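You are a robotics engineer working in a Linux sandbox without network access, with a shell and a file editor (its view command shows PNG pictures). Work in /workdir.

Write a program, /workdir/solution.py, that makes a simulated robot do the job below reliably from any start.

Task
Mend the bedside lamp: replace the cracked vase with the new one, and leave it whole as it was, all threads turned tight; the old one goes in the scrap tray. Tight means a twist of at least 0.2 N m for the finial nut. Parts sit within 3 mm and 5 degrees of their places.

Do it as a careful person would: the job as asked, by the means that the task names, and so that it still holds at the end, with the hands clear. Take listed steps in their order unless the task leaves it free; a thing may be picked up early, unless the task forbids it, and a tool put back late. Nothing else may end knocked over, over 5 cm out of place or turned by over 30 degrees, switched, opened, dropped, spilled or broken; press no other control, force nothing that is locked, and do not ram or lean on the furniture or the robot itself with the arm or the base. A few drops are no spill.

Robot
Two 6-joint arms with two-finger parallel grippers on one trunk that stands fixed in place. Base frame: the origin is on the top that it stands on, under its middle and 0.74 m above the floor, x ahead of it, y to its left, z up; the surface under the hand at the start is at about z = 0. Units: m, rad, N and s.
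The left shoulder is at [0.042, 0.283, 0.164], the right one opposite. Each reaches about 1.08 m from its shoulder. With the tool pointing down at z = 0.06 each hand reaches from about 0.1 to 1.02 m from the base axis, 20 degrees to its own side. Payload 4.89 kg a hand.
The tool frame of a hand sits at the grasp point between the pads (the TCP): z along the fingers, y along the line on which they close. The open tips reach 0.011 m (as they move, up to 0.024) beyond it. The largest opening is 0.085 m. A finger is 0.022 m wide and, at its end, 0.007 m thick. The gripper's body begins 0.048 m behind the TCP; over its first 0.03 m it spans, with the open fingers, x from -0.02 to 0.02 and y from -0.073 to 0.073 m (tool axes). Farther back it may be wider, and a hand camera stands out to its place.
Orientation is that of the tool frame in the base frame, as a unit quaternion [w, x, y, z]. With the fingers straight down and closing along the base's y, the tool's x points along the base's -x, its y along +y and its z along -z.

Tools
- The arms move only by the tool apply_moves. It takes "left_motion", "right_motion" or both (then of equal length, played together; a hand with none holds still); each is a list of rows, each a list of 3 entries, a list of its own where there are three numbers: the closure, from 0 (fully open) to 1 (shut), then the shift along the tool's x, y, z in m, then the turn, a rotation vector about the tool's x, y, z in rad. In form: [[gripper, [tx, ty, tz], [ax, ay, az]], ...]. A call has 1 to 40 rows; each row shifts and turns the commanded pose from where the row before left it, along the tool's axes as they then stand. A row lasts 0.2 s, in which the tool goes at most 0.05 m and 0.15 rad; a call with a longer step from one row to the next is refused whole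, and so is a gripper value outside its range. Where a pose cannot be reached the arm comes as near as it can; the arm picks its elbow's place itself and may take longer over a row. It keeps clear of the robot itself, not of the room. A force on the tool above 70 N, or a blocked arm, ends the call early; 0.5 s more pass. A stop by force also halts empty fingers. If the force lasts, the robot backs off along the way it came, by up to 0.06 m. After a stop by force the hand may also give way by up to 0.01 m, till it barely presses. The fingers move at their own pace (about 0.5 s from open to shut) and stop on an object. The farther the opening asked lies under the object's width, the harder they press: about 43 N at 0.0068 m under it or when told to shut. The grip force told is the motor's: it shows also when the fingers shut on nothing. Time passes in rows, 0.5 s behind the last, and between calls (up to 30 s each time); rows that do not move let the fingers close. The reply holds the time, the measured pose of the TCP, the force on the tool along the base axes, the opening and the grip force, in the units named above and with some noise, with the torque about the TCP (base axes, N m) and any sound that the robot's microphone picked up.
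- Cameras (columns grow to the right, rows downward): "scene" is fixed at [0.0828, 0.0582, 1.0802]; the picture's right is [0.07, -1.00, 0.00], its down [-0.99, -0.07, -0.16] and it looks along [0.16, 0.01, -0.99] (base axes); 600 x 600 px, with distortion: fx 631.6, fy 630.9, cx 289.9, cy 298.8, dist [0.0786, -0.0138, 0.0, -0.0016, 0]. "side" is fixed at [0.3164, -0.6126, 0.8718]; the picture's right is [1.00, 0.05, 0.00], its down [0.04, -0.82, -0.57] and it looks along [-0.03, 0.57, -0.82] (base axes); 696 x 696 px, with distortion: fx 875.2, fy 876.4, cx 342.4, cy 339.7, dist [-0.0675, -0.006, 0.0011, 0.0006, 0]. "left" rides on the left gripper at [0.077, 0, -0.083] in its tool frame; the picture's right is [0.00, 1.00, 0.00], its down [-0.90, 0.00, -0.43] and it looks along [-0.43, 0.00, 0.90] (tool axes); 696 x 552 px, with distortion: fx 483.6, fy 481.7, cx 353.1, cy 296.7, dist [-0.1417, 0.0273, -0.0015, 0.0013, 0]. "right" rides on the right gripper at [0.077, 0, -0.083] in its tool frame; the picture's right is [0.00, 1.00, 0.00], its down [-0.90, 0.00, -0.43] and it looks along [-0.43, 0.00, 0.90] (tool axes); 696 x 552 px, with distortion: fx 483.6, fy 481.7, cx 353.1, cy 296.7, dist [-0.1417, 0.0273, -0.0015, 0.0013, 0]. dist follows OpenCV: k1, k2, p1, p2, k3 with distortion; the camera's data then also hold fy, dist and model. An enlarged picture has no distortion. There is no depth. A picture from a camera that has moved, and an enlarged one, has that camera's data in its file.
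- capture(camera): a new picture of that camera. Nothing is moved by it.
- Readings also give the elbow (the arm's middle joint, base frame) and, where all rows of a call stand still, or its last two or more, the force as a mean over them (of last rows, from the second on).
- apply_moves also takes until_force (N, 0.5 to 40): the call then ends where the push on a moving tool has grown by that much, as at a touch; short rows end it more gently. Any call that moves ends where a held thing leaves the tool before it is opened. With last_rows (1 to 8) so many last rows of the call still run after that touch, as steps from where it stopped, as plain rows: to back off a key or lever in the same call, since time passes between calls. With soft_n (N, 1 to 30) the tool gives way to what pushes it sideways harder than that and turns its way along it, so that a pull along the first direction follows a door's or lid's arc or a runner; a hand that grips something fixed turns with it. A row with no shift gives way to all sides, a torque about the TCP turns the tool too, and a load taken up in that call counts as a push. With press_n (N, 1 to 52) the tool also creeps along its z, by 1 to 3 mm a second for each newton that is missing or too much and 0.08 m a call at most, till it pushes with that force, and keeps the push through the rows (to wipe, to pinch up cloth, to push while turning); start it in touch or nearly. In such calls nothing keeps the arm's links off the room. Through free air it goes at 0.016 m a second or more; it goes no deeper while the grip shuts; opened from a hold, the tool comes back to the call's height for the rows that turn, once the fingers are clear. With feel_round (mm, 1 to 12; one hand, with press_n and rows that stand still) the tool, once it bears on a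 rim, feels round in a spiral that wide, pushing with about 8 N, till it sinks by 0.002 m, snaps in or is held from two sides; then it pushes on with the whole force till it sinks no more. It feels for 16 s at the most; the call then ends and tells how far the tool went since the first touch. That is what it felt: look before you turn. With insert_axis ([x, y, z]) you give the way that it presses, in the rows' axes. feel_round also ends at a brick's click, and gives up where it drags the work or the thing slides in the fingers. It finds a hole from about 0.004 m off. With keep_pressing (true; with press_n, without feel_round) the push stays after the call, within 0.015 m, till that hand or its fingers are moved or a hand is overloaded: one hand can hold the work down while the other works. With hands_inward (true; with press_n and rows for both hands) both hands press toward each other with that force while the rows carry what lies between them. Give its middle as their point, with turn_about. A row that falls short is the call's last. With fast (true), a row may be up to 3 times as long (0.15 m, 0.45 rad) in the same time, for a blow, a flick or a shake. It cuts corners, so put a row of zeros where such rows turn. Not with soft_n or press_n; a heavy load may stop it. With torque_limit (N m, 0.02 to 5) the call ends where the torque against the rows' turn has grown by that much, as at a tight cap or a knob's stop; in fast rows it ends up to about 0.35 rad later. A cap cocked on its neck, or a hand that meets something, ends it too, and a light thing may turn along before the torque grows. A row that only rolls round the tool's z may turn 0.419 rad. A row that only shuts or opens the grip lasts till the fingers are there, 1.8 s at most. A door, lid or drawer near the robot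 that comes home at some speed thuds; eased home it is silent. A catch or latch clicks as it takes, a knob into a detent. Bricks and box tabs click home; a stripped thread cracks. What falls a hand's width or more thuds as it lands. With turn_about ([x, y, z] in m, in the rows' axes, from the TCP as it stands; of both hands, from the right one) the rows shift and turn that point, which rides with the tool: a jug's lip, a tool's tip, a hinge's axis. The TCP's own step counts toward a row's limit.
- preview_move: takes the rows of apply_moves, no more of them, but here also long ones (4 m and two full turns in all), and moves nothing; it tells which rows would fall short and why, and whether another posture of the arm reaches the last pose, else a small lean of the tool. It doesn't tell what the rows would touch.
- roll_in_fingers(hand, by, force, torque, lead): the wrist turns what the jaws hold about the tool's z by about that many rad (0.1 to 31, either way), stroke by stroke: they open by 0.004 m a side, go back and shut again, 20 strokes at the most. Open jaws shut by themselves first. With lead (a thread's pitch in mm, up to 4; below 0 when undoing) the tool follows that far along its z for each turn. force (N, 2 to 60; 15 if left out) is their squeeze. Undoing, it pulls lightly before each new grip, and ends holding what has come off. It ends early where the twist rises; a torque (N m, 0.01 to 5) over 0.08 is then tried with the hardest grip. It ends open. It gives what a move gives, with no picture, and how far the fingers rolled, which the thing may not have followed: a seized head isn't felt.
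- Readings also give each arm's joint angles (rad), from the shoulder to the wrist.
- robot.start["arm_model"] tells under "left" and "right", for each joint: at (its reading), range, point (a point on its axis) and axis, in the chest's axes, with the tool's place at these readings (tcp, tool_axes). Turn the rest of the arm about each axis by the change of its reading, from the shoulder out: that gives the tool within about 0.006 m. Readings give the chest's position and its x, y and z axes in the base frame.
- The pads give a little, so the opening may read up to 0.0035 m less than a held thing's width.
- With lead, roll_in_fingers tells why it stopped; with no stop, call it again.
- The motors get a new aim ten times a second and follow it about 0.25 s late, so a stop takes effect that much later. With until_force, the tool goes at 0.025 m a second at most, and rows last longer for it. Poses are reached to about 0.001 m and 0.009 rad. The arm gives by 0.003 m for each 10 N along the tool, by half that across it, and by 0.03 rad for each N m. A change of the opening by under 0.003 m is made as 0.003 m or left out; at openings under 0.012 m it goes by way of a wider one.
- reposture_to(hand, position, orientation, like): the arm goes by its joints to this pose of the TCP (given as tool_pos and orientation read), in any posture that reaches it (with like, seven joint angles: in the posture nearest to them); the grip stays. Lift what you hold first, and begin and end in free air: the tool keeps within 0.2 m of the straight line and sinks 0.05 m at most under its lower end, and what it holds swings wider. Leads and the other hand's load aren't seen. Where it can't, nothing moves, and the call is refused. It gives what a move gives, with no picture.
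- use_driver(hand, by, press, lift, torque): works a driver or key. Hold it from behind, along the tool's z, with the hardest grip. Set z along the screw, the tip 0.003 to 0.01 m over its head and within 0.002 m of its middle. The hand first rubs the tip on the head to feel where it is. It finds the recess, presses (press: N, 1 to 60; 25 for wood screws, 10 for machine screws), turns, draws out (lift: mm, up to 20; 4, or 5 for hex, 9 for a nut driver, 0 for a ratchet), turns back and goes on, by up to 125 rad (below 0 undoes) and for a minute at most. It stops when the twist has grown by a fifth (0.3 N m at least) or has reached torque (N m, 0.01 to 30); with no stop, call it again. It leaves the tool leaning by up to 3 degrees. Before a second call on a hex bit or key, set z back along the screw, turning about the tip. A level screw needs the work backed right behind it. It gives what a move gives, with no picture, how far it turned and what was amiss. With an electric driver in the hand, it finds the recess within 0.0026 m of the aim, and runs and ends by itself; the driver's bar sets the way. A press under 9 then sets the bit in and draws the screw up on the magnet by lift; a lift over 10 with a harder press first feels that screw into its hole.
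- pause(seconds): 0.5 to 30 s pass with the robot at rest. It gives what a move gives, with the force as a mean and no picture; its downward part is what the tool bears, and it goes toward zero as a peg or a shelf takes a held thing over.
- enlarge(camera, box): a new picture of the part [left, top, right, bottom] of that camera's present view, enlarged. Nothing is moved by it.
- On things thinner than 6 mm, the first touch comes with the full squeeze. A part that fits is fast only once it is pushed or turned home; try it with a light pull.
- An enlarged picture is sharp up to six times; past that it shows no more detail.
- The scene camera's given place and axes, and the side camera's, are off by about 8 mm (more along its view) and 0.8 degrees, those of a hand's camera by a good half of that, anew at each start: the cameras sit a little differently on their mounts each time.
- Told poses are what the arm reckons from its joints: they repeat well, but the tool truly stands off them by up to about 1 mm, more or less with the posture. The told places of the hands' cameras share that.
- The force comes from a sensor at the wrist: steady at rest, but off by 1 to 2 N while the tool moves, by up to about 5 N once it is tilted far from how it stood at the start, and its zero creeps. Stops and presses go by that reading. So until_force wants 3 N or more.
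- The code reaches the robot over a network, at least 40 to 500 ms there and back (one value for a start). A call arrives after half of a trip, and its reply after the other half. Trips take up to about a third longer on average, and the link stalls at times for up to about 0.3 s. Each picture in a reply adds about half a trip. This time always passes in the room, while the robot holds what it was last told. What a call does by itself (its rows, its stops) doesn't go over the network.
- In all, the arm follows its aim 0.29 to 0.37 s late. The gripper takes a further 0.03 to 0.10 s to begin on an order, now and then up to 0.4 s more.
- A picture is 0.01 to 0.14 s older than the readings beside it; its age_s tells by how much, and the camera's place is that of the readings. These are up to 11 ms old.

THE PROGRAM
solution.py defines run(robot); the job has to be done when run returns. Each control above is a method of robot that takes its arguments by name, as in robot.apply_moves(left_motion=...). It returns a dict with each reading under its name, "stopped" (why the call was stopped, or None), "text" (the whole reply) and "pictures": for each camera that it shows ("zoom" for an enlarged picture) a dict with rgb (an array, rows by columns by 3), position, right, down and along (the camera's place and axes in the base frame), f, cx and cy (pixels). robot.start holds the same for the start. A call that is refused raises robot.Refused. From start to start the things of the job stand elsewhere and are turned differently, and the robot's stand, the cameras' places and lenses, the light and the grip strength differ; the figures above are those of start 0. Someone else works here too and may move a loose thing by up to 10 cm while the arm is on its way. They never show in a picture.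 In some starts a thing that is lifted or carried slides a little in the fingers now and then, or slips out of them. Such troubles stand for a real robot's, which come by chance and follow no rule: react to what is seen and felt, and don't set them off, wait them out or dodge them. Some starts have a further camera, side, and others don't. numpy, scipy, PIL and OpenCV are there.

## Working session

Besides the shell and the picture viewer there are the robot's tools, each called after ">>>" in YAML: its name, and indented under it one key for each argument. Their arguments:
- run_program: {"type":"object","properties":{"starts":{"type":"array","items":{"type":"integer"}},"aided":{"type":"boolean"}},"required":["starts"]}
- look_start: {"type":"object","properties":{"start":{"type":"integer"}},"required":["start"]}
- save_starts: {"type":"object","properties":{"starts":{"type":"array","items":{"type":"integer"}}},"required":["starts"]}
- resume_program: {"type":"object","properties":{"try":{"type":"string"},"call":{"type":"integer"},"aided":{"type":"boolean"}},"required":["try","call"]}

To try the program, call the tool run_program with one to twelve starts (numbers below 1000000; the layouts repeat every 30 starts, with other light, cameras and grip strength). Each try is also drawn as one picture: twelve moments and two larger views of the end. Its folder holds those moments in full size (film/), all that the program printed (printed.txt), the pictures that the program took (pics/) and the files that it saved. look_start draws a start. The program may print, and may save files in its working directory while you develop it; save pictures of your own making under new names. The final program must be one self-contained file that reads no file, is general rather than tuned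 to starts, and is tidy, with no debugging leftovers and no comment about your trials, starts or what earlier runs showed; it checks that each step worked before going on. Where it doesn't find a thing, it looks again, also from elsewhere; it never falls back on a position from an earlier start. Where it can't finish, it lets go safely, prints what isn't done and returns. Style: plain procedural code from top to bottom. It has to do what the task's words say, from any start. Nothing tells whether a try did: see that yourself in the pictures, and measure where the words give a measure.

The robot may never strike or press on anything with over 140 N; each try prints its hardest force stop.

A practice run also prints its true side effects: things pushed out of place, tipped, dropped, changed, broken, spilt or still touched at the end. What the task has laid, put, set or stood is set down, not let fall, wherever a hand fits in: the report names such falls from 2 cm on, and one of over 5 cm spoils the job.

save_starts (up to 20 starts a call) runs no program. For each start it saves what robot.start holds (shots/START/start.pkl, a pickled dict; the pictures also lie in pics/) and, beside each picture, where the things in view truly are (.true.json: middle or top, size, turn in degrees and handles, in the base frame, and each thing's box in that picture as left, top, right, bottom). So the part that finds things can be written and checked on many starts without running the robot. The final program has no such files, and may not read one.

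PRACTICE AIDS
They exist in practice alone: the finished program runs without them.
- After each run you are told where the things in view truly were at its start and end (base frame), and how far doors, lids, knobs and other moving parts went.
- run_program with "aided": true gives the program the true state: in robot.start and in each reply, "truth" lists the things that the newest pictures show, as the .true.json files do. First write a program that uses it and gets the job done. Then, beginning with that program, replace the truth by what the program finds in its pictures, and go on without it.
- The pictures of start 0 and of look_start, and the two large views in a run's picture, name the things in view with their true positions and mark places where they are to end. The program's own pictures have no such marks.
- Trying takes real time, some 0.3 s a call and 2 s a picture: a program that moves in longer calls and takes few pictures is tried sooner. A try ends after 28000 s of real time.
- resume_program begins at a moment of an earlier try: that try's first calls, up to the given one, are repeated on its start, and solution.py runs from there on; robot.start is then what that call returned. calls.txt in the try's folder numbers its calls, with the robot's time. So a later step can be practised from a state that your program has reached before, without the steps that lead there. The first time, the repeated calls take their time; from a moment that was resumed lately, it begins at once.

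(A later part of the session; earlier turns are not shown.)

```bash
cd /workdir && cat src/plan.py src/debug.py
```

```text
# ---------------------------------------------------------------- room for the arm

def shoulder(hand):
    return np.add(now.robot.start["arm_model"][hand]["point"][0], now.robot.start["chest position"])


def bearing(hand, wrist):
    """The direction of the arm's upright plane, which lies beside the wrist."""
    x, y, _ = np.moveaxis(wrist - shoulder(hand), -1, 0)
    return np.arctan2(y, x) - SIDE[hand] * np.arcsin(0.134 / np.maximum(np.hypot(x, y), 0.135))


def surface(pieces, pose):
    rings = [np.linspace(a, b, int(np.abs(a - b).max() / 0.008) + 2) for piece in pieces for a, b in zip(piece, piece[1:])]
    return np.vstack(placed(rings, pose))


def obstacles(without=()):
    points = [surface(SHAPES[name], pose) for name, pose in now.things.items() if name not in without]
    points += [surface([lathe((55, 0), (55, 30), (35, 40), (35, 700))], (np.zeros(3), np.eye(3)))]
    points += [surface([lathe((75, 0), (75, 240))], (shoulder(hand) * (1, 1, 0), np.eye(3))) for hand in SIDE]
    return cKDTree(np.vstack(points))


def arm_spheres(hand, poses, opening):
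    """Spheres round the hand, wrist and forearm at each pose, and how much room the arm leaves itself there."""
    position, axes = frame(poses)
    fingers = [(x, side * (opening / 2 + 0.004), z, 0.006) for side in (-1, 1) for x in (-0.006, 0.006) for z in (-0.015, 0.0, 0.012)]
    balls = np.vstack([fingers, HAND])
    own = position[:, None] + balls[:, :3] @ axes.transpose(0, 2, 1)
    wrist = position - 0.242 * axes[..., 2]
    plane = bearing(hand, wrist)
    beside = SIDE[hand] * np.cross(UP, heading(plane))
    knuckle = wrist - 0.1 * SIDE[hand] * unit(np.cross(axes[..., 2], beside))
    span = knuckle - 0.134 * beside - shoulder(hand)
    length = np.linalg.norm(span, axis=1, keepdims=True)
    along = (0.425 ** 2 - 0.392 ** 2 + length ** 2) / (2 * length)
    elbow = shoulder(hand) + (along * span + np.sqrt(np.maximum(0.425 ** 2 - along ** 2, 0)) * SIDE[hand] * np.cross(span, beside)) / length
    links = [np.linspace(shoulder(hand) + span, elbow, 8, axis=1)[:, :6], np.linspace(knuckle - 0.15 * beside, knuckle, 3, axis=1), wrist[:, None]]
    centres, radii = np.concatenate([own, *links], axis=1), np.r_[balls[:, 3], [0.05] * 6, [0.062] * 4]
    upper_arm = np.linspace(shoulder(hand), elbow, 9, axis=1) + 0.137 * beside[:, None]
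    near = np.r_[:len(balls), -2, -1]
    fold = (np.linalg.norm(centres[:, near, None] - upper_arm[:, None], axis=3) - radii[near, None] - 0.075).min((1, 2))
    usable = (length[:, 0] < 0.8) & (np.abs(poses[:, 3] - plane) < 2.92)
    return centres, radii, np.where(usable, fold, -1.0)


def clearances(hand, poses, cloud, opening, loaded=False):
    """The least distance at each pose from the arm, and what it holds, to the table, the things and the arm itself."""
    centres, radii, room = arm_spheres(hand, poses, opening)
    room = np.minimum(room, (centres[..., 2] - radii + 0.012 * (radii < 0.01)).min(1))
    if loaded:
        load = np.vstack(placed([piece[:, ::4] for piece in SHAPES[now.held]], now.hold))
        position, axes = frame(poses)
        centres = np.concatenate([centres, position[:, None] + load @ axes.transpose(0, 2, 1)], axis=1)
        radii = np.r_[radii, np.full(len(load), 0.008)]
    return np.minimum(room, (cloud.query(centres, distance_upper_bound=0.1)[0] - radii).min(1))


def route(hand, goal, then=()):
    """A clear path to the goal, from which the arm can also go on through the further poses, or None."""
    start, cloud = where(hand), obstacles([now.held])
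    opening, previews = now.reading[hand + "_grip_width"], 0
    needed = min(0.025, clearances(hand, np.array([start, goal]), cloud, opening, bool(now.held)).min() - 0.004)
    for outward, detour in ((0.0, False), (0.08, False), (0.0, True), (0.08, True)):
        for height in (0.0, 0.13, 0.2, 0.28, 0.35, 0.42):
            first, last = (shifted(at_height(end, max(height, end[2])), outward * unit((end[:3] - shoulder(hand)) * (1, 1, 0)))
                           for end in (start, goal))
            middle = np.r_[shoulder(hand)[:2] + (0.36, 0.24 * SIDE[hand]), (first[2:] + last[2:]) / 2]
            path = [first, middle, last, goal] if detour else [first, last, goal]
            if clearances(hand, in_steps([start, *path], 0.015, 0.08), cloud, opening, bool(now.held)).min() < needed:
                continue
            if reachable(hand, [*path, *then]):
                return path
            previews += 1
            if previews == 4:
                return None
            break
    return None


def travel(hand, goal, then=()):
    path = route(hand, goal, then)
    return path is not None and move(hand, path)


def grip_hold(grip):
    """The pose in the tool's axes of an upright part in this grip."""
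    tilt, height, x, z, _ = grip
    axes = attitude(np.float64(0), np.float64(tilt)).T
    return np.array([x, 0, z]) - height * axes[:, 2], axes


def holding_pose(hold, point, azimuth):
    """The hand's pose that stands a part held in this way upright on the point."""
    tilt = np.arctan2(-hold[1][0, 2], -hold[1][2, 2])
    return np.r_[point - attitude(np.float64(azimuth), tilt) @ hold[0], azimuth, tilt]


def ranked(hand, poses, opening, rise, without):
    """Those of the poses that leave room to come in along the fingers and to go straight up, the best first."""
    cloud, choices = obstacles(without), []
    for pose in poses:
        path = in_steps([backed(pose, STANDOFF + 0.02), pose, shifted(pose, rise * UP)], 0.02, 1)
        room = clearances(hand, path, cloud, opening).min()
        if room > 0.003:
            natural = bearing(hand, pose[:3]) + 0.3 * SIDE[hand]
            fold = arm_spheres(hand, path, opening)[2].min()
            choices.append((abs(pose[3] - natural) - 60 * min(room, 0.025) - 15 * min(fold, 0.09), pose))
    return [pose for _, pose in sorted(choices, key=lambda choice: choice[0])]


def stances(hand, hold, point, opening, rise, without, azimuths=None):
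    if azimuths is None:
        azimuths = bearing(hand, point) + np.arange(-2.6, 2.7, 0.2)
    return ranked(hand, [holding_pose(hold, point, azimuth) for azimuth in azimuths], opening, rise, without)


def lamp_parts():
    return ["foot", *now.stack]


def seat(name):
    return now.things["foot"][0] + SEAT[name] * UP


def keep_lanes():
    """Notes the room that the hand will need at the rod, the tray and the new vase, so that nothing is put there."""
    grip, lanes = GRIPS["new vase"], []
    for point, without in ((seat("old vase"), []), (now.things["tray"][0], ["tray"]), (now.things["new vase"][0], ["new vase"])):
        for pose in stances("right", grip_hold(grip), point, grip[4], 0.2, lamp_parts() + without)[:1]:
            centres, radii, _ = arm_spheres("right", np.linspace(backed(pose, STANDOFF), pose, 4), grip[4])
            lanes.append(np.c_[centres.reshape(-1, 3), np.tile(radii, 4)])
    now.lanes = np.vstack(lanes)


def free_places(name):
    """Places on the bare table for a part, the best first: with room round it, out of the lanes, near the lamp."""
    points = np.vstack(placed(SHAPES[name], (np.zeros(3), np.eye(3))))
    radius, height = points[:, 0].max(), points[:, 2].max()
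    places = cells(0)[::5, ::5].reshape(-1, 3)
    bare, inland = (CELL * cv2.distanceTransform(area, cv2.DIST_L2, 5)[::5, ::5].ravel() - radius for area in (now.bare, now.table))
    gap = cKDTree(obstacles([name]).data[::3, :2]).query(places[:, :2], distance_upper_bound=0.3)[0] - radius
    lanes = now.lanes[now.lanes[:, 2] - now.lanes[:, 3] < height + 0.015]
    aside = (np.linalg.norm(places[:, None, :2] - lanes[:, :2], axis=2) - lanes[:, 3]).min(1, initial=1.0) - radius
    cost = (np.linalg.norm(places - now.things["foot"][0], axis=1) - 4 * np.minimum(gap, 0.08) - 3 * np.minimum(inland, 0.1)
            - 20 * np.minimum(aside, 0.02))
    usable = (bare > 0.01) & (inland > 0.03) & (gap > 0.025) & (np.linalg.norm(places - shoulder("right") * (1, 1, 0), axis=1) > 0.33)
    return places[usable][np.argsort(cost[usable])]


# ================= development only
import pickle,functools,time as _time,traceback
_TN={'finial':'finial nut','shade':'pleated bedside shade','diffuser':'opal diffuser','cap':'brass vase cap','old vase':'cracked vase','new vase':'new vase','foot':'weighted lamp foot','tray':'old scrap','leaflet':'leaflet'}
_HT={'finial':.030,'shade':.096,'diffuser':.070,'cap':.014,'old vase':.085,'new vase':.085,'foot':.219,'leaflet':.265}
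_T={}; _D=SimpleNamespace(depth=0,n=0,f=None,ev=[])
def _log(s): _D.f.write('%6.1f %s%s\n'%(now.reading['time'],' '*_D.depth,s)); _D.f.flush()
def _fmt(a):
    if isinstance(a,SimpleNamespace): return 'view%d'%getattr(a,'n',0)
    if isinstance(a,np.ndarray): return str(np.round(a,4).tolist()) if a.size<7 else ('ax%s'%np.round(a[:,2],2).tolist() if a.shape==(3,3) else '..')
    if isinstance(a,(list,tuple)): return '('+','.join(map(_fmt,a[:3]))+(',..%d'%len(a) if len(a)>3 else '')+')'
    if isinstance(a,float): return '%.3f'%a
    return getattr(a,'__name__',str(a))
def _upd(r):
    for t in r.get('truth') or []:
        for k,v in _TN.items():
            if t['name']==v:
                old=_T.get(k); _T[k]=t; c='top' if k=='tray' else 'centre'
                if old and k!=now.held and np.linalg.norm(np.array(old[c])-t[c])>0.004: _log('!! MOVED %s %s -> %s tilt %s'%(k,old[c],t[c],t.get('tilt'))); _D.ev.append('moved:%s@%d'%(k,now.reading['time']))
def _err(n,pose):
    if n not in _T or n=='tray': return ''
    return ' err %s tilt %s'%(np.round((pose[0]+pose[1][:,2]*_HT[n]/2-_T[n]['centre'])*1000,1).tolist(),_T[n].get('tilt'))
def _wrap(name):
    g=globals(); f=g[name]
    @functools.wraps(f)
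    def w(*a,**k):
        big=name in('bring','survey','locate','take_from_rod','take_from_table','set_aside','thread','screw_on','scrap','shift_nearer','stand_up','give_up_hold','unscrew','tighten','calibrate_on_lamp')
        if big: _log('> %s %s'%(name,' '.join(map(_fmt,a))))
        if name in('shift_nearer','stand_up','give_up_hold'): _D.ev.append('%s:%s@%d'%(name,now.held or a[0],now.reading['time']))
        _D.depth+=big; hold=getattr(now,'hold',None)
        try: r=f(*a,**k)
        finally: _D.depth-=big
        x=''
        if name in('seen_in_place',) and a[0] in now.things: x=_err(a[0],now.things[a[0]])
        if name=='locate': x=_err(a[1],now.things[a[1]])
        if name=='still_held' and now.held:
            x=_err(now.held,held_pose(a[0]))
            if now.hold is not hold: x+=' SLID %s'%np.round((now.hold[0]-hold[0])*1000,1); _D.ev.append('slid:%s@%d'%(now.held,now.reading['time']))
        if name=='calibrate_on_lamp': x=' mount %s lamp %s'%(np.round(now.mount['right']*1000,1),now.things.get('foot',[0])[0])
        if name=='route': _log('route %s -> %s'%(_fmt(a[1]),r and [round(p[2],2) for p in r]))
        elif name=='reachable':
            if not r: _log('UNREACHABLE %s'%_fmt(a[1][-1]))
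        elif not big or r not in(None,True) or x: _log('%s %s -> %s%s'%(name,' '.join(_fmt(v) for v in a[:2] if not big),_fmt(r),x))
        if name in('thread','screw_on','scrap','set_aside','seen_in_place','on_rod') and not r: _D.ev.append('%s-no:%s@%d'%(name,a[0],now.reading['time']))
        if name=='lower' and r and abs(a[1]-.014)<1e-6: _D.ev.append('peck:'+now.held[:3])
        return r
    g[name]=w
for _n in 'bring survey locate take_from_rod take_from_table set_aside thread screw_on scrap shift_nearer stand_up give_up_hold unscrew tighten calibrate_on_lamp recognise seen_in_place on_rod still_held route reachable lower on_thread'.split(): _wrap(_n)
_refit=refit; _evidence=evidence
def refit(name,pose,views,covers,*a):
    r=_refit(name,pose,views,covers,*a)
    if not a: _log('  refit %s score %.2f moved %.1f'%(name,r[1],np.linalg.norm(r[0][0]-pose[0])*1000))
    return r
_on_rod=on_rod
def on_rod(name,view):
    found,m=fit(SHAPES[name],(seat(name),np.eye(3)),[view],[0.001,0.001,0.01,0,0,0],(0.006,0.004,0.002)); _log('  rod %s ev %.2f match %.2f dz %.1f'%(name,evidence(name,found,[view]),m,(found[0][2]-SEAT[name])*1000))
    return _on_rod(name,view)
class _Robot:
    def __init__(s,r): s.r=r; s.start=r.start; s.Refused=r.Refused
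    def __getattr__(s,n):
        def call(**k):
            r=getattr(s.r,n)(**k); _D.calls+=1
            if n=='apply_moves':
                h='right' if 'right_motion' in k else 'left'; now.reading=r
                ex=[l[:130] for l in r['text'].split('\n') if not l.startswith(('left_','right_','chest','time','right joints','left joints','head pan')) and 'changed by as much' not in l]
                _log('  #%d %s %s F%s T%s w%.4f %s'%(_D.calls,h[0],_fmt(where(h)),r[h+'_force'],r[h+'_wrist_torque'][2],r[h+'_grip_width'],('STOP ' if r['stopped'] else '')+' '.join(ex)))
                if 'heard' in r['text']: _D.ev.append('heard:%s@%d'%(r['text'].split('heard:')[1].split('\n')[0].strip(),r['time']))
                if _D.state: pickle.dump({k:v for k,v in vars(now).items() if k not in('robot','reading','bare','table')},open('state%04d.pkl'%_D.calls,'wb'))
            _upd(r)
            if n=='capture':
                cam=k['camera']; _D.n+=1; p=dict(r['pictures'][cam]); p['rgb']=cv2.imencode('.png',p['rgb'][:,:,::-1])[1]
                pickle.dump((p,dict({k:v for k,v in now.reading.items() if k not in('pictures','text','truth')},state={k:v for k,v in vars(now).items() if k not in('robot','reading','bare','table')},call=_D.calls),dict(_T)),open('s%03d_%s_.pkl'%(_D.n,cam),'wb'))
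            return r
        return call
_look=look
def look(hand):
    v=_look(hand); v.n=_D.n; _log('  view%d #%d'%(v.n,_D.calls)); return v
_run=run
def run(robot):
    _D.f=open('log.txt','w'); _D.calls=0; _D.state=False; _D.ev=[]; now.held=None; now.reading=robot.start; _upd(robot.start); t=_time.process_time()
    try: _run(_Robot(robot))
    except Exception: print(traceback.format_exc()[-700:])
    if hasattr(now,'bare'): pickle.dump((now.bare,now.table),open('table.pkl','wb'))
    print('cpu %d'%(_time.process_time()-t),' '.join(_D.ev)[-500:])
```

```bash
cd /workdir && cat src/job.py
```

```text
# ---------------------------------------------------------------- looking for things

class Stuck(Exception):
    """The job cannot go on."""


def look_at(hand, point, distance, tilts, turn=0.0):
    """Brings the hand's camera to about this distance from the point and takes a picture; None if it can't."""
    natural, cloud, tries = bearing(hand, point) + 0.3 * SIDE[hand] + turn, obstacles([now.held]), 0
    for further in (0.0, 0.07, 0.15):
        for azimuth in natural + np.array([0, 0.6, -0.6, 1.2, -1.2, 1.8, -1.8, 2.4, -2.4]):
            for tilt in tilts:
                eye = np.array([0.077, 0, -0.083]) + (distance + further) * np.array([-0.36, 0, 0.93])
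                pose = np.r_[point - attitude(azimuth, np.float64(tilt)) @ eye, azimuth, tilt]
                if clearances(hand, pose[None], cloud, 0.085)[0] < 0.025 or tries == 8:
                    continue
                tries += 1
                if travel(hand, pose):
                    return look(hand)
    return None


def overview(poses):
    return [look("right") for pose in poses if travel("right", np.array(pose))]


def rest(hand):
    """Swings an arm out of the other's way."""
    turns = (0.3, 0.8, 1.3, 1.8) if hand == "left" else (0.2, -0.4)
    path = [np.r_[shoulder(hand) + 0.52 * heading(np.float64(turn)) + 0.3 * UP, turn + 0.25 * SIDE[hand], 0] for turn in turns]
    if not (travel(hand, path[0], path[1:]) and move(hand, path[1:])):
        raise Stuck(f"the {hand} arm can't get out of the way")


def calibrate_on_lamp(shade):
    """Looks at the lamp from all round, which tells its place and how the camera sits on the hand."""
    over = shade[0] * (1, 1, 0) + 0.275 * UP
    poses = [np.r_[over, bearing("right", over) + turn, 0] for turn in (2.3, 0.8, -0.8, -2.3)]
    views = overview([np.r_[over - 0.04 * heading(np.float64(1.4)), 1.4, 0.68], *poses])
    lamp = placed(SHAPES["shade"][:1], (SEAT["shade"] * UP, np.eye(3))) + placed(SHAPES["finial"], (SEAT["finial"] * UP, np.eye(3)))
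    pose, spread = (over * (1, 1, 0), np.eye(3)), [0.02, 0.02, 0, 0, 0, 0]
    if len(views) < 4:
        return False
    pose, _ = fit(lamp[:1], pose, views[1:], spread, (0.016, 0.012, 0.008, 0.006), calibrate=True)
    pose, match = fit(lamp, pose, views, spread, (0.004, 0.003, 0.002, 0.0015, 0.0015), calibrate=True)
    now.stack = ["old vase", "cap", "diffuser", "shade", "finial"]
    set_lamp(pose[0])
    now.things["shade"] = with_spokes(now.things["shade"], views[-1])
    now.shade_axes = now.things["shade"][1]
    return match > 0.5


def set_lamp(place):
    now.things["foot"] = place, np.eye(3)
    for name in now.stack:
        now.things[name] = seat(name), now.things.get(name, (place, np.eye(3)))[1]


def survey():
    """Finds the lamp, the leaflet, the tray, the new vase and the bare table."""
    rest("left")
    views = []
    for poses in VANTAGES:
        views += overview(poses)
        chart_table(views)
        if not now.stack:
            shade = recognise("shade", views, bottom=SEAT["shade"])
            if shade is None or not calibrate_on_lamp(shade):
                now.things, now.stack, now.mount["right"] = {}, [], np.zeros(6)
                continue
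            chart_table(views)
        for name in ("leaflet", "tray", "new vase"):
            pose = now.things.get(name) or recognise(name, views)
            if pose:
                now.things[name] = pose
        if all(name in now.things for name in SHAPES):
            break
    missing = [name for name in ("shade", "tray", "new vase") if name not in now.things]
    if missing:
        raise Stuck(f"the {missing[0]} is nowhere to be seen")
    keep_lanes()


def on_rod(name, view):
    """Whether the picture shows the part at its seat."""
    pose = seat(name), np.eye(3)
    found, _ = fit(SHAPES[name], pose, [view], [0.001, 0.001, 0.01, 0, 0, 0], (0.006, 0.004, 0.002))
    return evidence(name, found, [view]) > 0.3 and abs(found[0][2] - pose[0][2]) < 0.004


def seen_in_place(name, views):
    """Whether the last picture shows a thing on the table about where it is thought to be; if so, refines its pose."""
    covers = covers_of(name, views[-1])
    pose, score = refit(name, now.things[name], views[-1:], covers)
    if score < 0.4 or np.linalg.norm(pose[0] - now.things[name][0]) > 0.007:
        return False
    now.things[name] = refit(name, pose, views, covers, (0.003, 0.002, 0.0015))[0]
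    return True


def locate(hand, name, place):
    """Finds a loose part, beginning at the place where it was last, and gives a picture of it from above."""
    old_axes = now.things.get(name, (place, np.eye(3)))[1]
    now.things.pop(name, None)
    for distance in (0.25, 0.3, 0.45, 0.3, None, 0.3, None, 0.3):
        views = overview(VANTAGES[0] + VANTAGES[1]) if distance is None else [look_at(hand, place, distance, (-0.3, 0.0))]
        views = [view for view in views if view]
        pose = recognise(name, views, (0.0, *LEANS[name])) if views else None
        if pose is None:
            continue
        now.things[name] = pose
        near = np.linalg.norm((centre(name) - place)[:2]) < 0.05 and distance in (0.25, 0.3)
        place = centre(name)
        if near and not upright(pose):
            views += [view for view in [look_at(hand, place, 0.25, (0.3, 0.0), 1.2)] if view]
            pose = recognise(name, views, (0.0, *LEANS[name])) or pose
        if near:
            pose = refit(name, pose, views, covers_of(name, views[0]))[0]
            now.things[name] = with_spokes((pose[0], old_axes), views[0]) if name == "shade" else pose
            return views[0]
    raise Stuck(f"the {name} is nowhere to be seen")


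# ---------------------------------------------------------------- taking and setting down

def lower(hand, depth, stride, **options):
    """Lowers the tool; tells whether it met something."""
    move(hand, [shifted(where(hand), -depth * UP)], stride, **{"until_force": 3.5, **options})
    return bool(now.reading["stopped"])


def held_pose(hand):
    return chained(tool_frame(hand), now.hold)


def gripping(hand):
    return now.reading[hand + "_grip_width"] > 0.014 and "left the tool" not in str(now.reading["stopped"])


def still_held(hand):
    """Feels and looks whether the part is still in the fingers, and notes where it has slid to."""
    if not gripping(hand):
        return False
    view, pose, fits = look(hand), held_pose(hand), []
    for slide in (0.0, 0.006, 0.012, 0.018):
        found, match = fit(SHAPES[now.held], (pose[0] - slide * UP, pose[1]), [view], [0.003, 0.003, 0.01, 0.08, 0.08, 0],
                           (0.005, 0.004, 0.003, 0.002, 0.0015))
        fits.append((match + evidence(now.held, found, [view]) - 3 * slide, found))
    score, found = max(fits, key=lambda entry: entry[0])
    if score > 0.7 and (np.linalg.norm(found[0] - pose[0]) > 0.003 or found[1][:, 2] @ pose[1][:, 2] < np.cos(0.05)):
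        now.hold = relative(tool_frame(hand), found)
    return True


def let_go(hand, opening):
    """Opens the fingers and draws them back."""
    now.things[now.held], now.held = held_pose(hand), None
    set_fingers(hand, opening)
    for pose in (backed(where(hand), STANDOFF), shifted(where(hand), STANDOFF * UP), backed(where(hand), 0.04)):
        if reachable(hand, [pose]):
            return move(hand, [pose])
    return False


def close_on(hand, name, pose):
    """Shuts the fingers on the part at this pose; tells whether they hold it."""
    set_fingers(hand, 0.0)
    offset, axes = relative(tool_frame(hand), pose)
    now.held, now.hold = name, (offset * (1, 0, 1), axes)
    return gripping(hand)


def approach(hand, poses, opening, rise):
    """Goes to stand off the first of the poses that the arm can work at, and gives that pose, or None."""
    for pose in poses[:10]:
        path = route(hand, backed(pose, STANDOFF), [pose, shifted(pose, rise * UP)])
        if path:
            now.grip[hand] = closure(opening)
            return pose if move(hand, path) else None
    return None


def grasp_on_table(hand, name, poses, opening, rise, above):
    """Takes a loose part, looking again on the way in. Gives whether it is held, or None if there is no way to it."""
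    first = now.things[name][0]
    pose = approach(hand, poses, opening, rise)
    if pose is None:
        return None
    views = [above, look(hand)]
    if not seen_in_place(name, views):
        return False
    if move(hand, [shifted(pose, now.things[name][0] - first)], 0.005, until_force=6) and seen_in_place(name, views + [look(hand)]):
        settle(hand, shifted(pose, now.things[name][0] - first))
        if close_on(hand, name, now.things[name]):
            return True
        let_go(hand, opening)
    else:
        move(hand, [backed(where(hand), STANDOFF)])
    return False


def grasp_upright(hand, name, grip, rise, above):
    point, axes = now.things[name]
    azimuths = rotvec(axes)[2] + np.arange(-6, 7) * np.pi / 3 if name == "shade" else None
    return grasp_on_table(hand, name, stances(hand, grip_hold(grip), point, grip[4], rise, [name], azimuths), grip[4], rise, above)


def raise_to(hand, height):
    """Lifts the held part straight up till its bottom is at this height; tells whether it is still held."""
    rise = height - held_pose(hand)[0][2]
    if rise > 0.03:
        move(hand, [shifted(where(hand), 0.02 * UP)], 0.01)
    if gripping(hand):
        move(hand, [shifted(where(hand), max(height - held_pose(hand)[0][2], 0) * UP)], 0.025)
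    return still_held(hand)


def set_down(hand, pose, point, opening):
    """Lowers the held part from above the point till it stands there, lets go and looks; tells whether it stands."""
    name = now.held
    if not still_held(hand):
        return False
    move(hand, [holding_pose(now.hold, point + 0.02 * UP, pose[3])], 0.005, until_force=4)
    if not (lower(hand, 0.035, 0.002) and gripping(hand)) or held_pose(hand)[0][2] > point[2] + 0.016:
        return False
    let_go(hand, opening)
    origin, axes = now.things[name]
    now.things[name] = np.r_[origin[:2], point[2]], rot(np.arctan2(axes[1, 0], axes[0, 0]) * UP)
    return True


def set_aside(hand, grip=None):
    """Stands the held part on a free place of the table from which the right hand can take it again."""
    name, tries = now.held, 0
    opening = (grip or GRIPS[name])[4]
    for point in free_places(name)[:400]:
        azimuths = where(hand)[3] + np.arange(-3, 4) * np.pi / 3 if name == "shade" else None
        if not stances("right", grip_hold(GRIPS[name]), point, GRIPS[name][4], 0.2, [name], azimuths):
            continue
        for pose in stances(hand, now.hold, point, opening, 0.2 if hand == "right" else 0.05, [name], azimuths)[:2]:
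            tries += 1
            path = route(hand, shifted(pose, 0.04 * UP), [pose, backed(pose, STANDOFF)])
            if path:
                return move(hand, path) and set_down(hand, pose, point, opening) and seen_in_place(name, [look(hand)])
        if tries > 24:
            break
    raise Stuck(f"there is no free place for the {name}")


def shift_nearer(name, above):
    """Moves a part to where the right hand can take it from the side: from above, with whichever hand gets there."""
    hand, grip = "right", TOP_GRIPS[name]
    held = grasp_upright(hand, name, grip, 0.06, above)
    if held is None:
        hand = "left"
        rest("right")
        move(hand, [np.r_[shoulder(hand) + 0.52 * heading(turn) + 0.3 * UP, turn - 0.25, 0] for turn in np.array([1.3, 0.8, 0.3])])
        if not now.mount[hand].any():
            views = [look_at(hand, now.things["foot"][0], 0.36, (0.0, -0.3), turn) for turn in (1.2, -1.2)]
            fit(SHAPES["foot"], now.things["foot"], [view for view in views if view], [0] * 6,
                (0.016, 0.012, 0.008, 0.005, 0.003, 0.002), pieces_of(now.stack), calibrate=True)
        above = locate(hand, name, centre(name))
        held = upright(now.things[name]) and grasp_upright(hand, name, grip, 0.06, above)
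    if held is None:
        raise Stuck(f"neither hand can get at the {name}")
    if held and raise_to(hand, 0.04):
        set_aside(hand, grip)
    if now.held:
        give_up_hold(hand)
    if hand == "left":
        rest(hand)


def give_up_hold(hand):
    """After a slip or a failed step: whatever is in the fingers is lowered to a touch and let go."""
    name = now.held
    if gripping(hand):
        lower(hand, max(held_pose(hand)[0][2], 0) + 0.02, 0.004)
    let_go(hand, 0.085)
    origin, axes = now.things[name]
    now.things[name] = origin * (1, 1, 0), rot(np.arctan2(axes[1, 0], axes[0, 0]) * UP)
    if np.linalg.norm((origin - now.things["foot"][0])[:2]) < 0.03 and hand == "right":
        view = look_at(hand, seat(name) + 0.02 * UP, 0.25, (0.3, 0.0), 0.4)
        if view and on_rod(name, view):
            now.stack.append(name)
            set_lamp(now.things["foot"][0])


def take_from_table(name):
    for _ in range(6):
        above = locate("right", name, centre(name))
        if not upright(now.things[name]):
            stand_up(name, above)
            continue
        held = grasp_upright("right", name, GRIPS[name], ROD_TOP + 0.03, above)
        if held:
            return True
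        if held is None:
            shift_nearer(name, above)
    raise Stuck(f"the {name} could not be picked up")


def stand_up(name, above):
    raise Stuck(f"the {name} lies on its side")


# ---------------------------------------------------------------- work at the rod

def spin(angle, grip, stride, lead=0.0):
    count = int(np.ceil(abs(angle) / stride))
    return [[grip, [0.0, 0.0, lead * angle / count / (2 * np.pi)], [0.0, 0.0, angle / count]]] * count


def wrist_roll():
    return now.reading["right_joint angles"][-1]


def regrip(roll):
    """Lets the finial go, rolls the wrist to this reading and takes hold again."""
    loose = closure(0.038)
    play("right", [[loose, STILL, STILL]] + spin(roll - wrist_roll(), loose, 0.4) + [[loose, STILL, STILL], [1.0, STILL, STILL]])


def on_thread():
    """Pulls lightly on the finial; tells whether it holds."""
    before = now.reading["right_force"][2]
    play("right", [[1.0, [0.0, 0.0, -0.002], STILL]])
    holds = now.reading["right_force"][2] < min(before, now.free_force) - 2.0 or now.reading["right_force"][2] < now.free_force - 3.0
    if holds:
        play("right", [[1.0, [0.0, 0.0, 0.002], STILL]])
    return holds


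def unscrew():
    for _ in range(14):
        play("right", spin(-STROKE / 2 - wrist_roll(), 1.0, 0.4, PITCH))
        if not on_thread():
            if move("right", [shifted(where("right"), 0.012 * UP)], 0.001, until_force=5) or not gripping("right"):
                return
        regrip(STROKE / 2)
    raise Stuck("the finial does not come off")


def check_lamp(view, covers):
    """Follows the lamp's foot if it has shifted."""
    old = now.things["foot"]
    pose, match = fit(SHAPES["foot"], old, [view], [0.01, 0.01, 0, 0, 0, 0], (0.008, 0.005, 0.003, 0.002, 0.0015), covers)
    if match > 0.7 and np.linalg.norm(pose[0] - old[0]) > 0.0017:
        set_lamp(pose[0])


def rod_stances(name, hold, turn):
    """The hand's poses at the part's seat. The shade keeps its turn; the finial leaves the wrist a whole stroke."""
    azimuths = None
    if name == "finial":
        azimuths = [bearing("right", seat(name)) + turn * STROKE / 2]
    elif name == "shade":
        azimuths = rotvec(now.shade_axes)[2] + (np.arange(-6, 7) * np.pi / 3 if turn < 0 else
                                                np.arange(-3, 4) * 2 * np.pi / 3 - rotvec(attitude(np.float64(0), np.float64(0)) @ hold[1])[2])
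    return stances("right", hold, seat(name), GRIPS[name][4], ROD_TOP + 0.03 - SEAT[name], lamp_parts() + [name], azimuths)


def take_from_rod(name):
    grip = GRIPS[name]
    for _ in range(3):
        first = seat(name)
        pose = approach("right", rod_stances(name, grip_hold(grip), -1), grip[4], ROD_TOP + 0.03 - SEAT[name])
        if pose is None:
            raise Stuck(f"the hand can't get at the {name}")
        view = look("right")
        if grip[0]:
            check_lamp(view, pieces_of(now.stack))
        if not on_rod(name, view):
            continue
        pose = shifted(pose, seat(name) - first)
        move("right", [pose], 0.005, until_force=6)
        settle("right", pose)
        now.free_force = now.reading["right_force"][2]
        if close_on("right", name, now.things[name]):
            now.stack.remove(name)
            if name == "finial":
                unscrew()
            return
        let_go("right", grip[4])
        set_lamp(now.things["foot"][0])
    raise Stuck(f"the {name} could not be taken off the rod")


def over_rod(name):
    """Carries the held part over the rod's top. Gives the hand's azimuth there, or None."""
    for pose in rod_stances(name, now.hold, 1)[:10]:
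        path = route("right", shifted(pose, (ROD_TOP + 0.03 - SEAT[name]) * UP), [pose, backed(pose, STANDOFF)])
        if path:
            if not (move("right", path) and still_held("right")):
                return None
            if GRIPS[name][0]:
                check_lamp(look("right"), pieces_of(now.stack) + placed(SHAPES[name], held_pose("right")))
            return pose[3]
    raise Stuck(f"the {name} can't be brought over the rod")


def trial_places(name, azimuth):
    """Poses that hold the part's hole just over the rod: first the likeliest, then others round it."""
    lattice = [np.array([a + b % 2 / 2, 0.87 * b]) * 0.0012 for a in range(-4, 5) for b in range(-3, 4)]
    for count, (ahead, across) in enumerate(sorted(lattice, key=lambda shift: np.hypot(shift[0], 1.4 * shift[1]))[:24]):
        if count and not (still_held("right") if count % 4 == 0 else gripping("right")):
            return
        mouth = now.things["foot"][0] + ahead * heading(azimuth) + across * heading(azimuth + np.pi / 2)
        pose = holding_pose(now.hold, mouth + (ROD_TOP + 0.006 - (0.08 if name == "shade" else 0)) * UP, azimuth)
        if move("right", [at_height(pose, max(where("right")[2], pose[2]))]):
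            move("right", [pose], 0.005, until_force=4)
            settle("right", pose)
            yield pose


def thread(name):
    """Puts the held part over the rod and slides it down to its seat; tells whether it is there."""
    azimuth = over_rod(name)
    if azimuth is None:
        return False
    for pose in trial_places(name, azimuth):
        if not lower("right", 0.014, 0.0015):
            break
        move("right", [shifted(where("right"), (pose[2] - where("right")[2]) * UP)])
    else:
        return False
    for _ in range(6):
        depth = held_pose("right")[0][2] - SEAT[name]
        if not gripping("right"):
            return False
        if lower("right", depth + 0.006, 0.004, until_force=5, soft_n=2) and held_pose("right")[0][2] < SEAT[name] + 0.004:
            break
        if not still_held("right"):
            return False
    else:
        return False
    let_go("right", GRIPS[name][4])
    now.stack.append(name)
    now.things[name] = seat(name), now.shade_axes if name == "shade" else np.eye(3)
    return on_rod(name, look("right"))


def twist():
    return -now.robot.pause(seconds=0.5)["right_wrist_torque"][2]


def screw_on(name):
    """Starts the held finial on its thread and turns it tight; tells whether it is."""
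    azimuth = over_rod(name)
    if azimuth is None:
        return False
    for pose in trial_places(name, azimuth):
        now.free_force = now.reading["right_force"][2]
        lower("right", 0.02, 0.0015)
        play("right", spin(STROKE / 2 - wrist_roll(), 1.0, 0.3, PITCH), press_n=5)
        if on_thread():
            break
        move("right", [at_height(where("right"), pose[2])])
    else:
        return False
    tight = False
    for _ in range(12):
        if wrist_roll() > STROKE / 2 - 0.4:
            regrip(-STROKE / 2)
        if not play("right", spin(STROKE / 2 - wrist_roll(), 1.0, 0.2, PITCH), torque_limit=0.25):
            tight = tighten()
            if tight:
                break
    let_go("right", GRIPS[name][4])
    now.stack.append(name)
    set_lamp(now.things["foot"][0])
    return tight and on_rod(name, look("right"))


def tighten():
    """Takes a fresh grip and turns slowly till the wrist measures well over the twist asked for."""
    regrip(min(wrist_roll(), STROKE / 2 - 1.2))
    play("right", spin(0.6, 1.0, 0.02), torque_limit=0.35)
    return bool(now.reading["stopped"]) and "torque" in now.reading["stopped"]


def scrap(name):
    """Stands the held part in the tray; tells whether it is there."""
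    for _ in range(4):
        point = now.things["tray"][0] + 0.004 * UP
        for pose in stances("right", now.hold, point, 0.085, 0.1, [name])[:10]:
            watch = backed(shifted(pose, 0.04 * UP), 0.1)
            path = route("right", watch, [shifted(pose, 0.06 * UP), pose, backed(pose, STANDOFF)])
            if path:
                break
        else:
            raise Stuck("the hand can't get to the tray")
        if not (move("right", path) and still_held("right")):
            return False
        now.things[name] = held_pose("right")
        if not seen_in_place("tray", [look("right")]):
            tray = recognise("tray", overview(VANTAGES[1]))
            now.things["tray"] = tray or now.things["tray"]
            continue
        if not (move("right", [shifted(pose, 0.06 * UP)]) and set_down("right", pose, point, 0.085)):
            return False
        view = look("right")
        return evidence(name, now.things[name], [view]) > 0.25
    raise Stuck("the tray is nowhere to be seen")


def put_aside(name):
    return set_aside("right")


# ---------------------------------------------------------------- the job

def bring(name, deliver):
    """Takes a part from wherever it is and delivers it. After a slip or a miss, it is found and taken anew."""
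    for _ in range(5):
        if name in now.stack:
            take_from_rod(name)
            lifted = raise_to("right", ROD_TOP + 0.03)
        else:
            lifted = take_from_table(name) and raise_to("right", 0.04)
        if lifted and deliver(name):
            return
        if now.held and gripping("right") and raise_to("right", ROD_TOP + 0.03):
            set_aside("right")
        if now.held:
            give_up_hold("right")
    raise Stuck(f"the {name} did not get to its place")


def run(robot):
    now.robot, now.reading = robot, robot.start
    now.grip, now.mount, now.green = dict.fromkeys(SIDE, 0.0), {hand: np.zeros(6) for hand in SIDE}, {}
    now.things, now.stack, now.held = {}, [], None
    steps = [("finial", put_aside), ("shade", put_aside), ("diffuser", put_aside), ("cap", put_aside), ("old vase", scrap),
             ("new vase", thread), ("cap", thread), ("diffuser", thread), ("shade", thread), ("finial", screw_on)]
    try:
        survey()
        while steps:
            bring(*steps[0])
            steps.pop(0)
        print("The lamp is mended and the cracked vase is in the scrap tray.")
    except (Stuck, robot.Refused) as trouble:
        print(f"Stopped: {trouble}. Not done:", ", ".join(f"{step.__name__.replace('_', ' ')} the {name}" for name, step in steps))
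        for hand in SIDE:
            if now.held and now.grip[hand] == 1.0:
                give_up_hold(hand)
    move("right", [shifted(where("right"), 0.08 * UP)])
```

>>> run_program:
  starts: [3,4,7]
  aided: true

```text
start 3: the program ran to its end; ended at 1528 s after 725 calls; force stops 2, the hardest at 70 N; side effects: none; picture: runs/015_start3/film.png
truly, at the start (base frame, m): new vase middle [0.328, 0.209, 0.043], turned -178.0 degrees; opal diffuser middle [0.275, 0.1, 0.158], turned -90.0 degrees; pleated bedside shade middle [0.275, 0.1, 0.161], turned -90.0 degrees; finial nut middle [0.275, 0.1, 0.224], turned -90.0 degrees; cracked vase middle [0.275, 0.1, 0.067], turned -90.0 degrees; old scrap top [0.385, -0.217, 0.004], turned -86.0 degrees; leaflet middle [0.534, 0.121, 0.133], turned -91.0 degrees; scrap tray middle [0.385, -0.217, 0.015], turned -86.0 degrees
truly, at the end (base frame, m): new vase middle [0.276, 0.105, 0.067], turned -34.0 degrees; opal diffuser middle [0.277, 0.105, 0.158], turned 16.0 degrees; pleated bedside shade middle [0.277, 0.105, 0.161], turned 8.0 degrees; finial nut middle [0.277, 0.105, 0.224], turned -54.0 degrees; cracked vase middle [0.387, -0.217, 0.047], turned 160.0 degrees; leaflet middle [0.623, 0.117, 0.133], turned -87.0 degrees
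Stopped: the finial is nowhere to be seen. Not done: screw on the finial
cpu 27 4 moved:new vase@1381 moved:cap@1381 moved:diffuser@1381 moved:shade@1381 moved:foot@1381 moved:new vase@1391 moved:cap@1391 moved:diffuser@1391 moved:shade@1391 moved:foot@1391 moved:new vase@1397 moved:cap@1397 moved:diffuser@1397 moved:shade@1397 moved:foot@1397 moved:new vase@1402 moved:cap@1402 moved:diffuser@1402 moved:shade@1402 moved:foot@1402 screw_on-no:finial@1404 give_up_hold:finial@1404 on_rod-no:finial@1415 moved:leaflet@1422 moved:leaflet@1426 moved:leaflet@1434 moved:leaflet@1477

start 4: the program ran to its end; ended at 468 s after 265 calls; force stops 0; side effects: none; picture: runs/015_start4/film.png
truly, at the start (base frame, m): new vase middle [0.243, 0.144, 0.043], turned 172.0 degrees; brass vase cap middle [0.325, 0.0, 0.116], turned -90.0 degrees; opal diffuser middle [0.325, 0.0, 0.158], turned -90.0 degrees; pleated bedside shade middle [0.325, 0.0, 0.161], turned -90.0 degrees; finial nut middle [0.325, 0.0, 0.224], turned -90.0 degrees; cracked vase middle [0.325, 0.0, 0.067], turned -90.0 degrees; old scrap top [0.377, -0.208, 0.004], turned -125.0 degrees; leaflet middle [0.618, -0.032, 0.133], turned -93.0 degrees; scrap tray middle [0.377, -0.208, 0.015], turned -125.0 degrees; weighted lamp foot middle [0.325, 0.0, 0.109], turned -90.0 degrees
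truly, at the end (base frame, m): new vase middle [0.325, 0.0, 0.067], turned -170.0 degrees; brass vase cap middle [0.325, 0.001, 0.116], turned -91.0 degrees; opal diffuser middle [0.18, -0.1, 0.035], turned 29.0 degrees; pleated bedside shade middle [0.32, 0.321, 0.048], turned -30.0 degrees; finial nut middle [0.399, 0.16, 0.015], turned -84.0 degrees; cracked vase middle [0.377, -0.208, 0.047], turned 137.0 degrees; old scrap top [0.377, -0.208, 0.004], turned -125.0 degrees; weighted lamp foot middle [0.325, 0.0, 0.109], turned -90.0 degrees; scrap tray middle [0.377, -0.208, 0.015], turned -125.0 degrees; leaflet middle [0.618, -0.032, 0.133], turned -93.0 degrees
Stopped: the diffuser could not be picked up. Not done: thread the diffuser, thread the shade, screw on the finial
cpu 15 seen_in_place-no:diffuser@377 seen_in_place-no:diffuser@394 seen_in_place-no:diffuser@412 seen_in_place-no:diffuser@429 seen_in_place-no:diffuser@447 seen_in_place-no:diffuser@464

start 7: the program ran to its end; ended at 228 s after 142 calls; force stops 0; side effects: none; picture: runs/015_start7/film.png
truly, at the start (base frame, m): new vase middle [0.106, 0.134, 0.043], turned -151.0 degrees; brass vase cap middle [0.275, 0.1, 0.116], turned -90.0 degrees; opal diffuser middle [0.275, 0.1, 0.158], turned -90.0 degrees; pleated bedside shade middle [0.275, 0.1, 0.161], turned -90.0 degrees; finial nut middle [0.275, 0.1, 0.224], turned -90.0 degrees; cracked vase middle [0.275, 0.1, 0.067], turned -90.0 degrees; old scrap top [0.258, -0.11, 0.004], turned -91.0 degrees; leaflet middle [0.531, 0.052, 0.133], turned -78.0 degrees
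truly, at the end (base frame, m): new vase middle [0.106, 0.134, 0.043], turned -151.0 degrees; brass vase cap middle [0.275, 0.1, 0.116], turned -90.0 degrees; opal diffuser middle [0.275, 0.099, 0.158], turned -90.0 degrees; pleated bedside shade middle [0.275, 0.099, 0.161], turned -90.0 degrees; finial nut middle [0.247, 0.63, 0.014], turned -124.0 degrees; cracked vase middle [0.275, 0.1, 0.067], turned -90.0 degrees; old scrap top [0.258, -0.11, 0.004], turned -91.0 degrees; weighted lamp foot middle [0.275, 0.1, 0.109], turned -90.0 degrees; leaflet middle [0.531, 0.052, 0.133], turned -78.0 degrees; scrap tray middle [0.258, -0.11, 0.015], turned -91.0 degrees
Stopped: the finial is nowhere to be seen. Not done: put aside the finial, put aside the shade, put aside the diffuser, put aside the cap, scrap the old vase, thread the new vase, thread the cap, thread the diffuser, thread the shade, screw on the finial
cpu 7 heard:thud@146 set_aside-no:right@146 give_up_hold:finial@146 moved:finial@148
```

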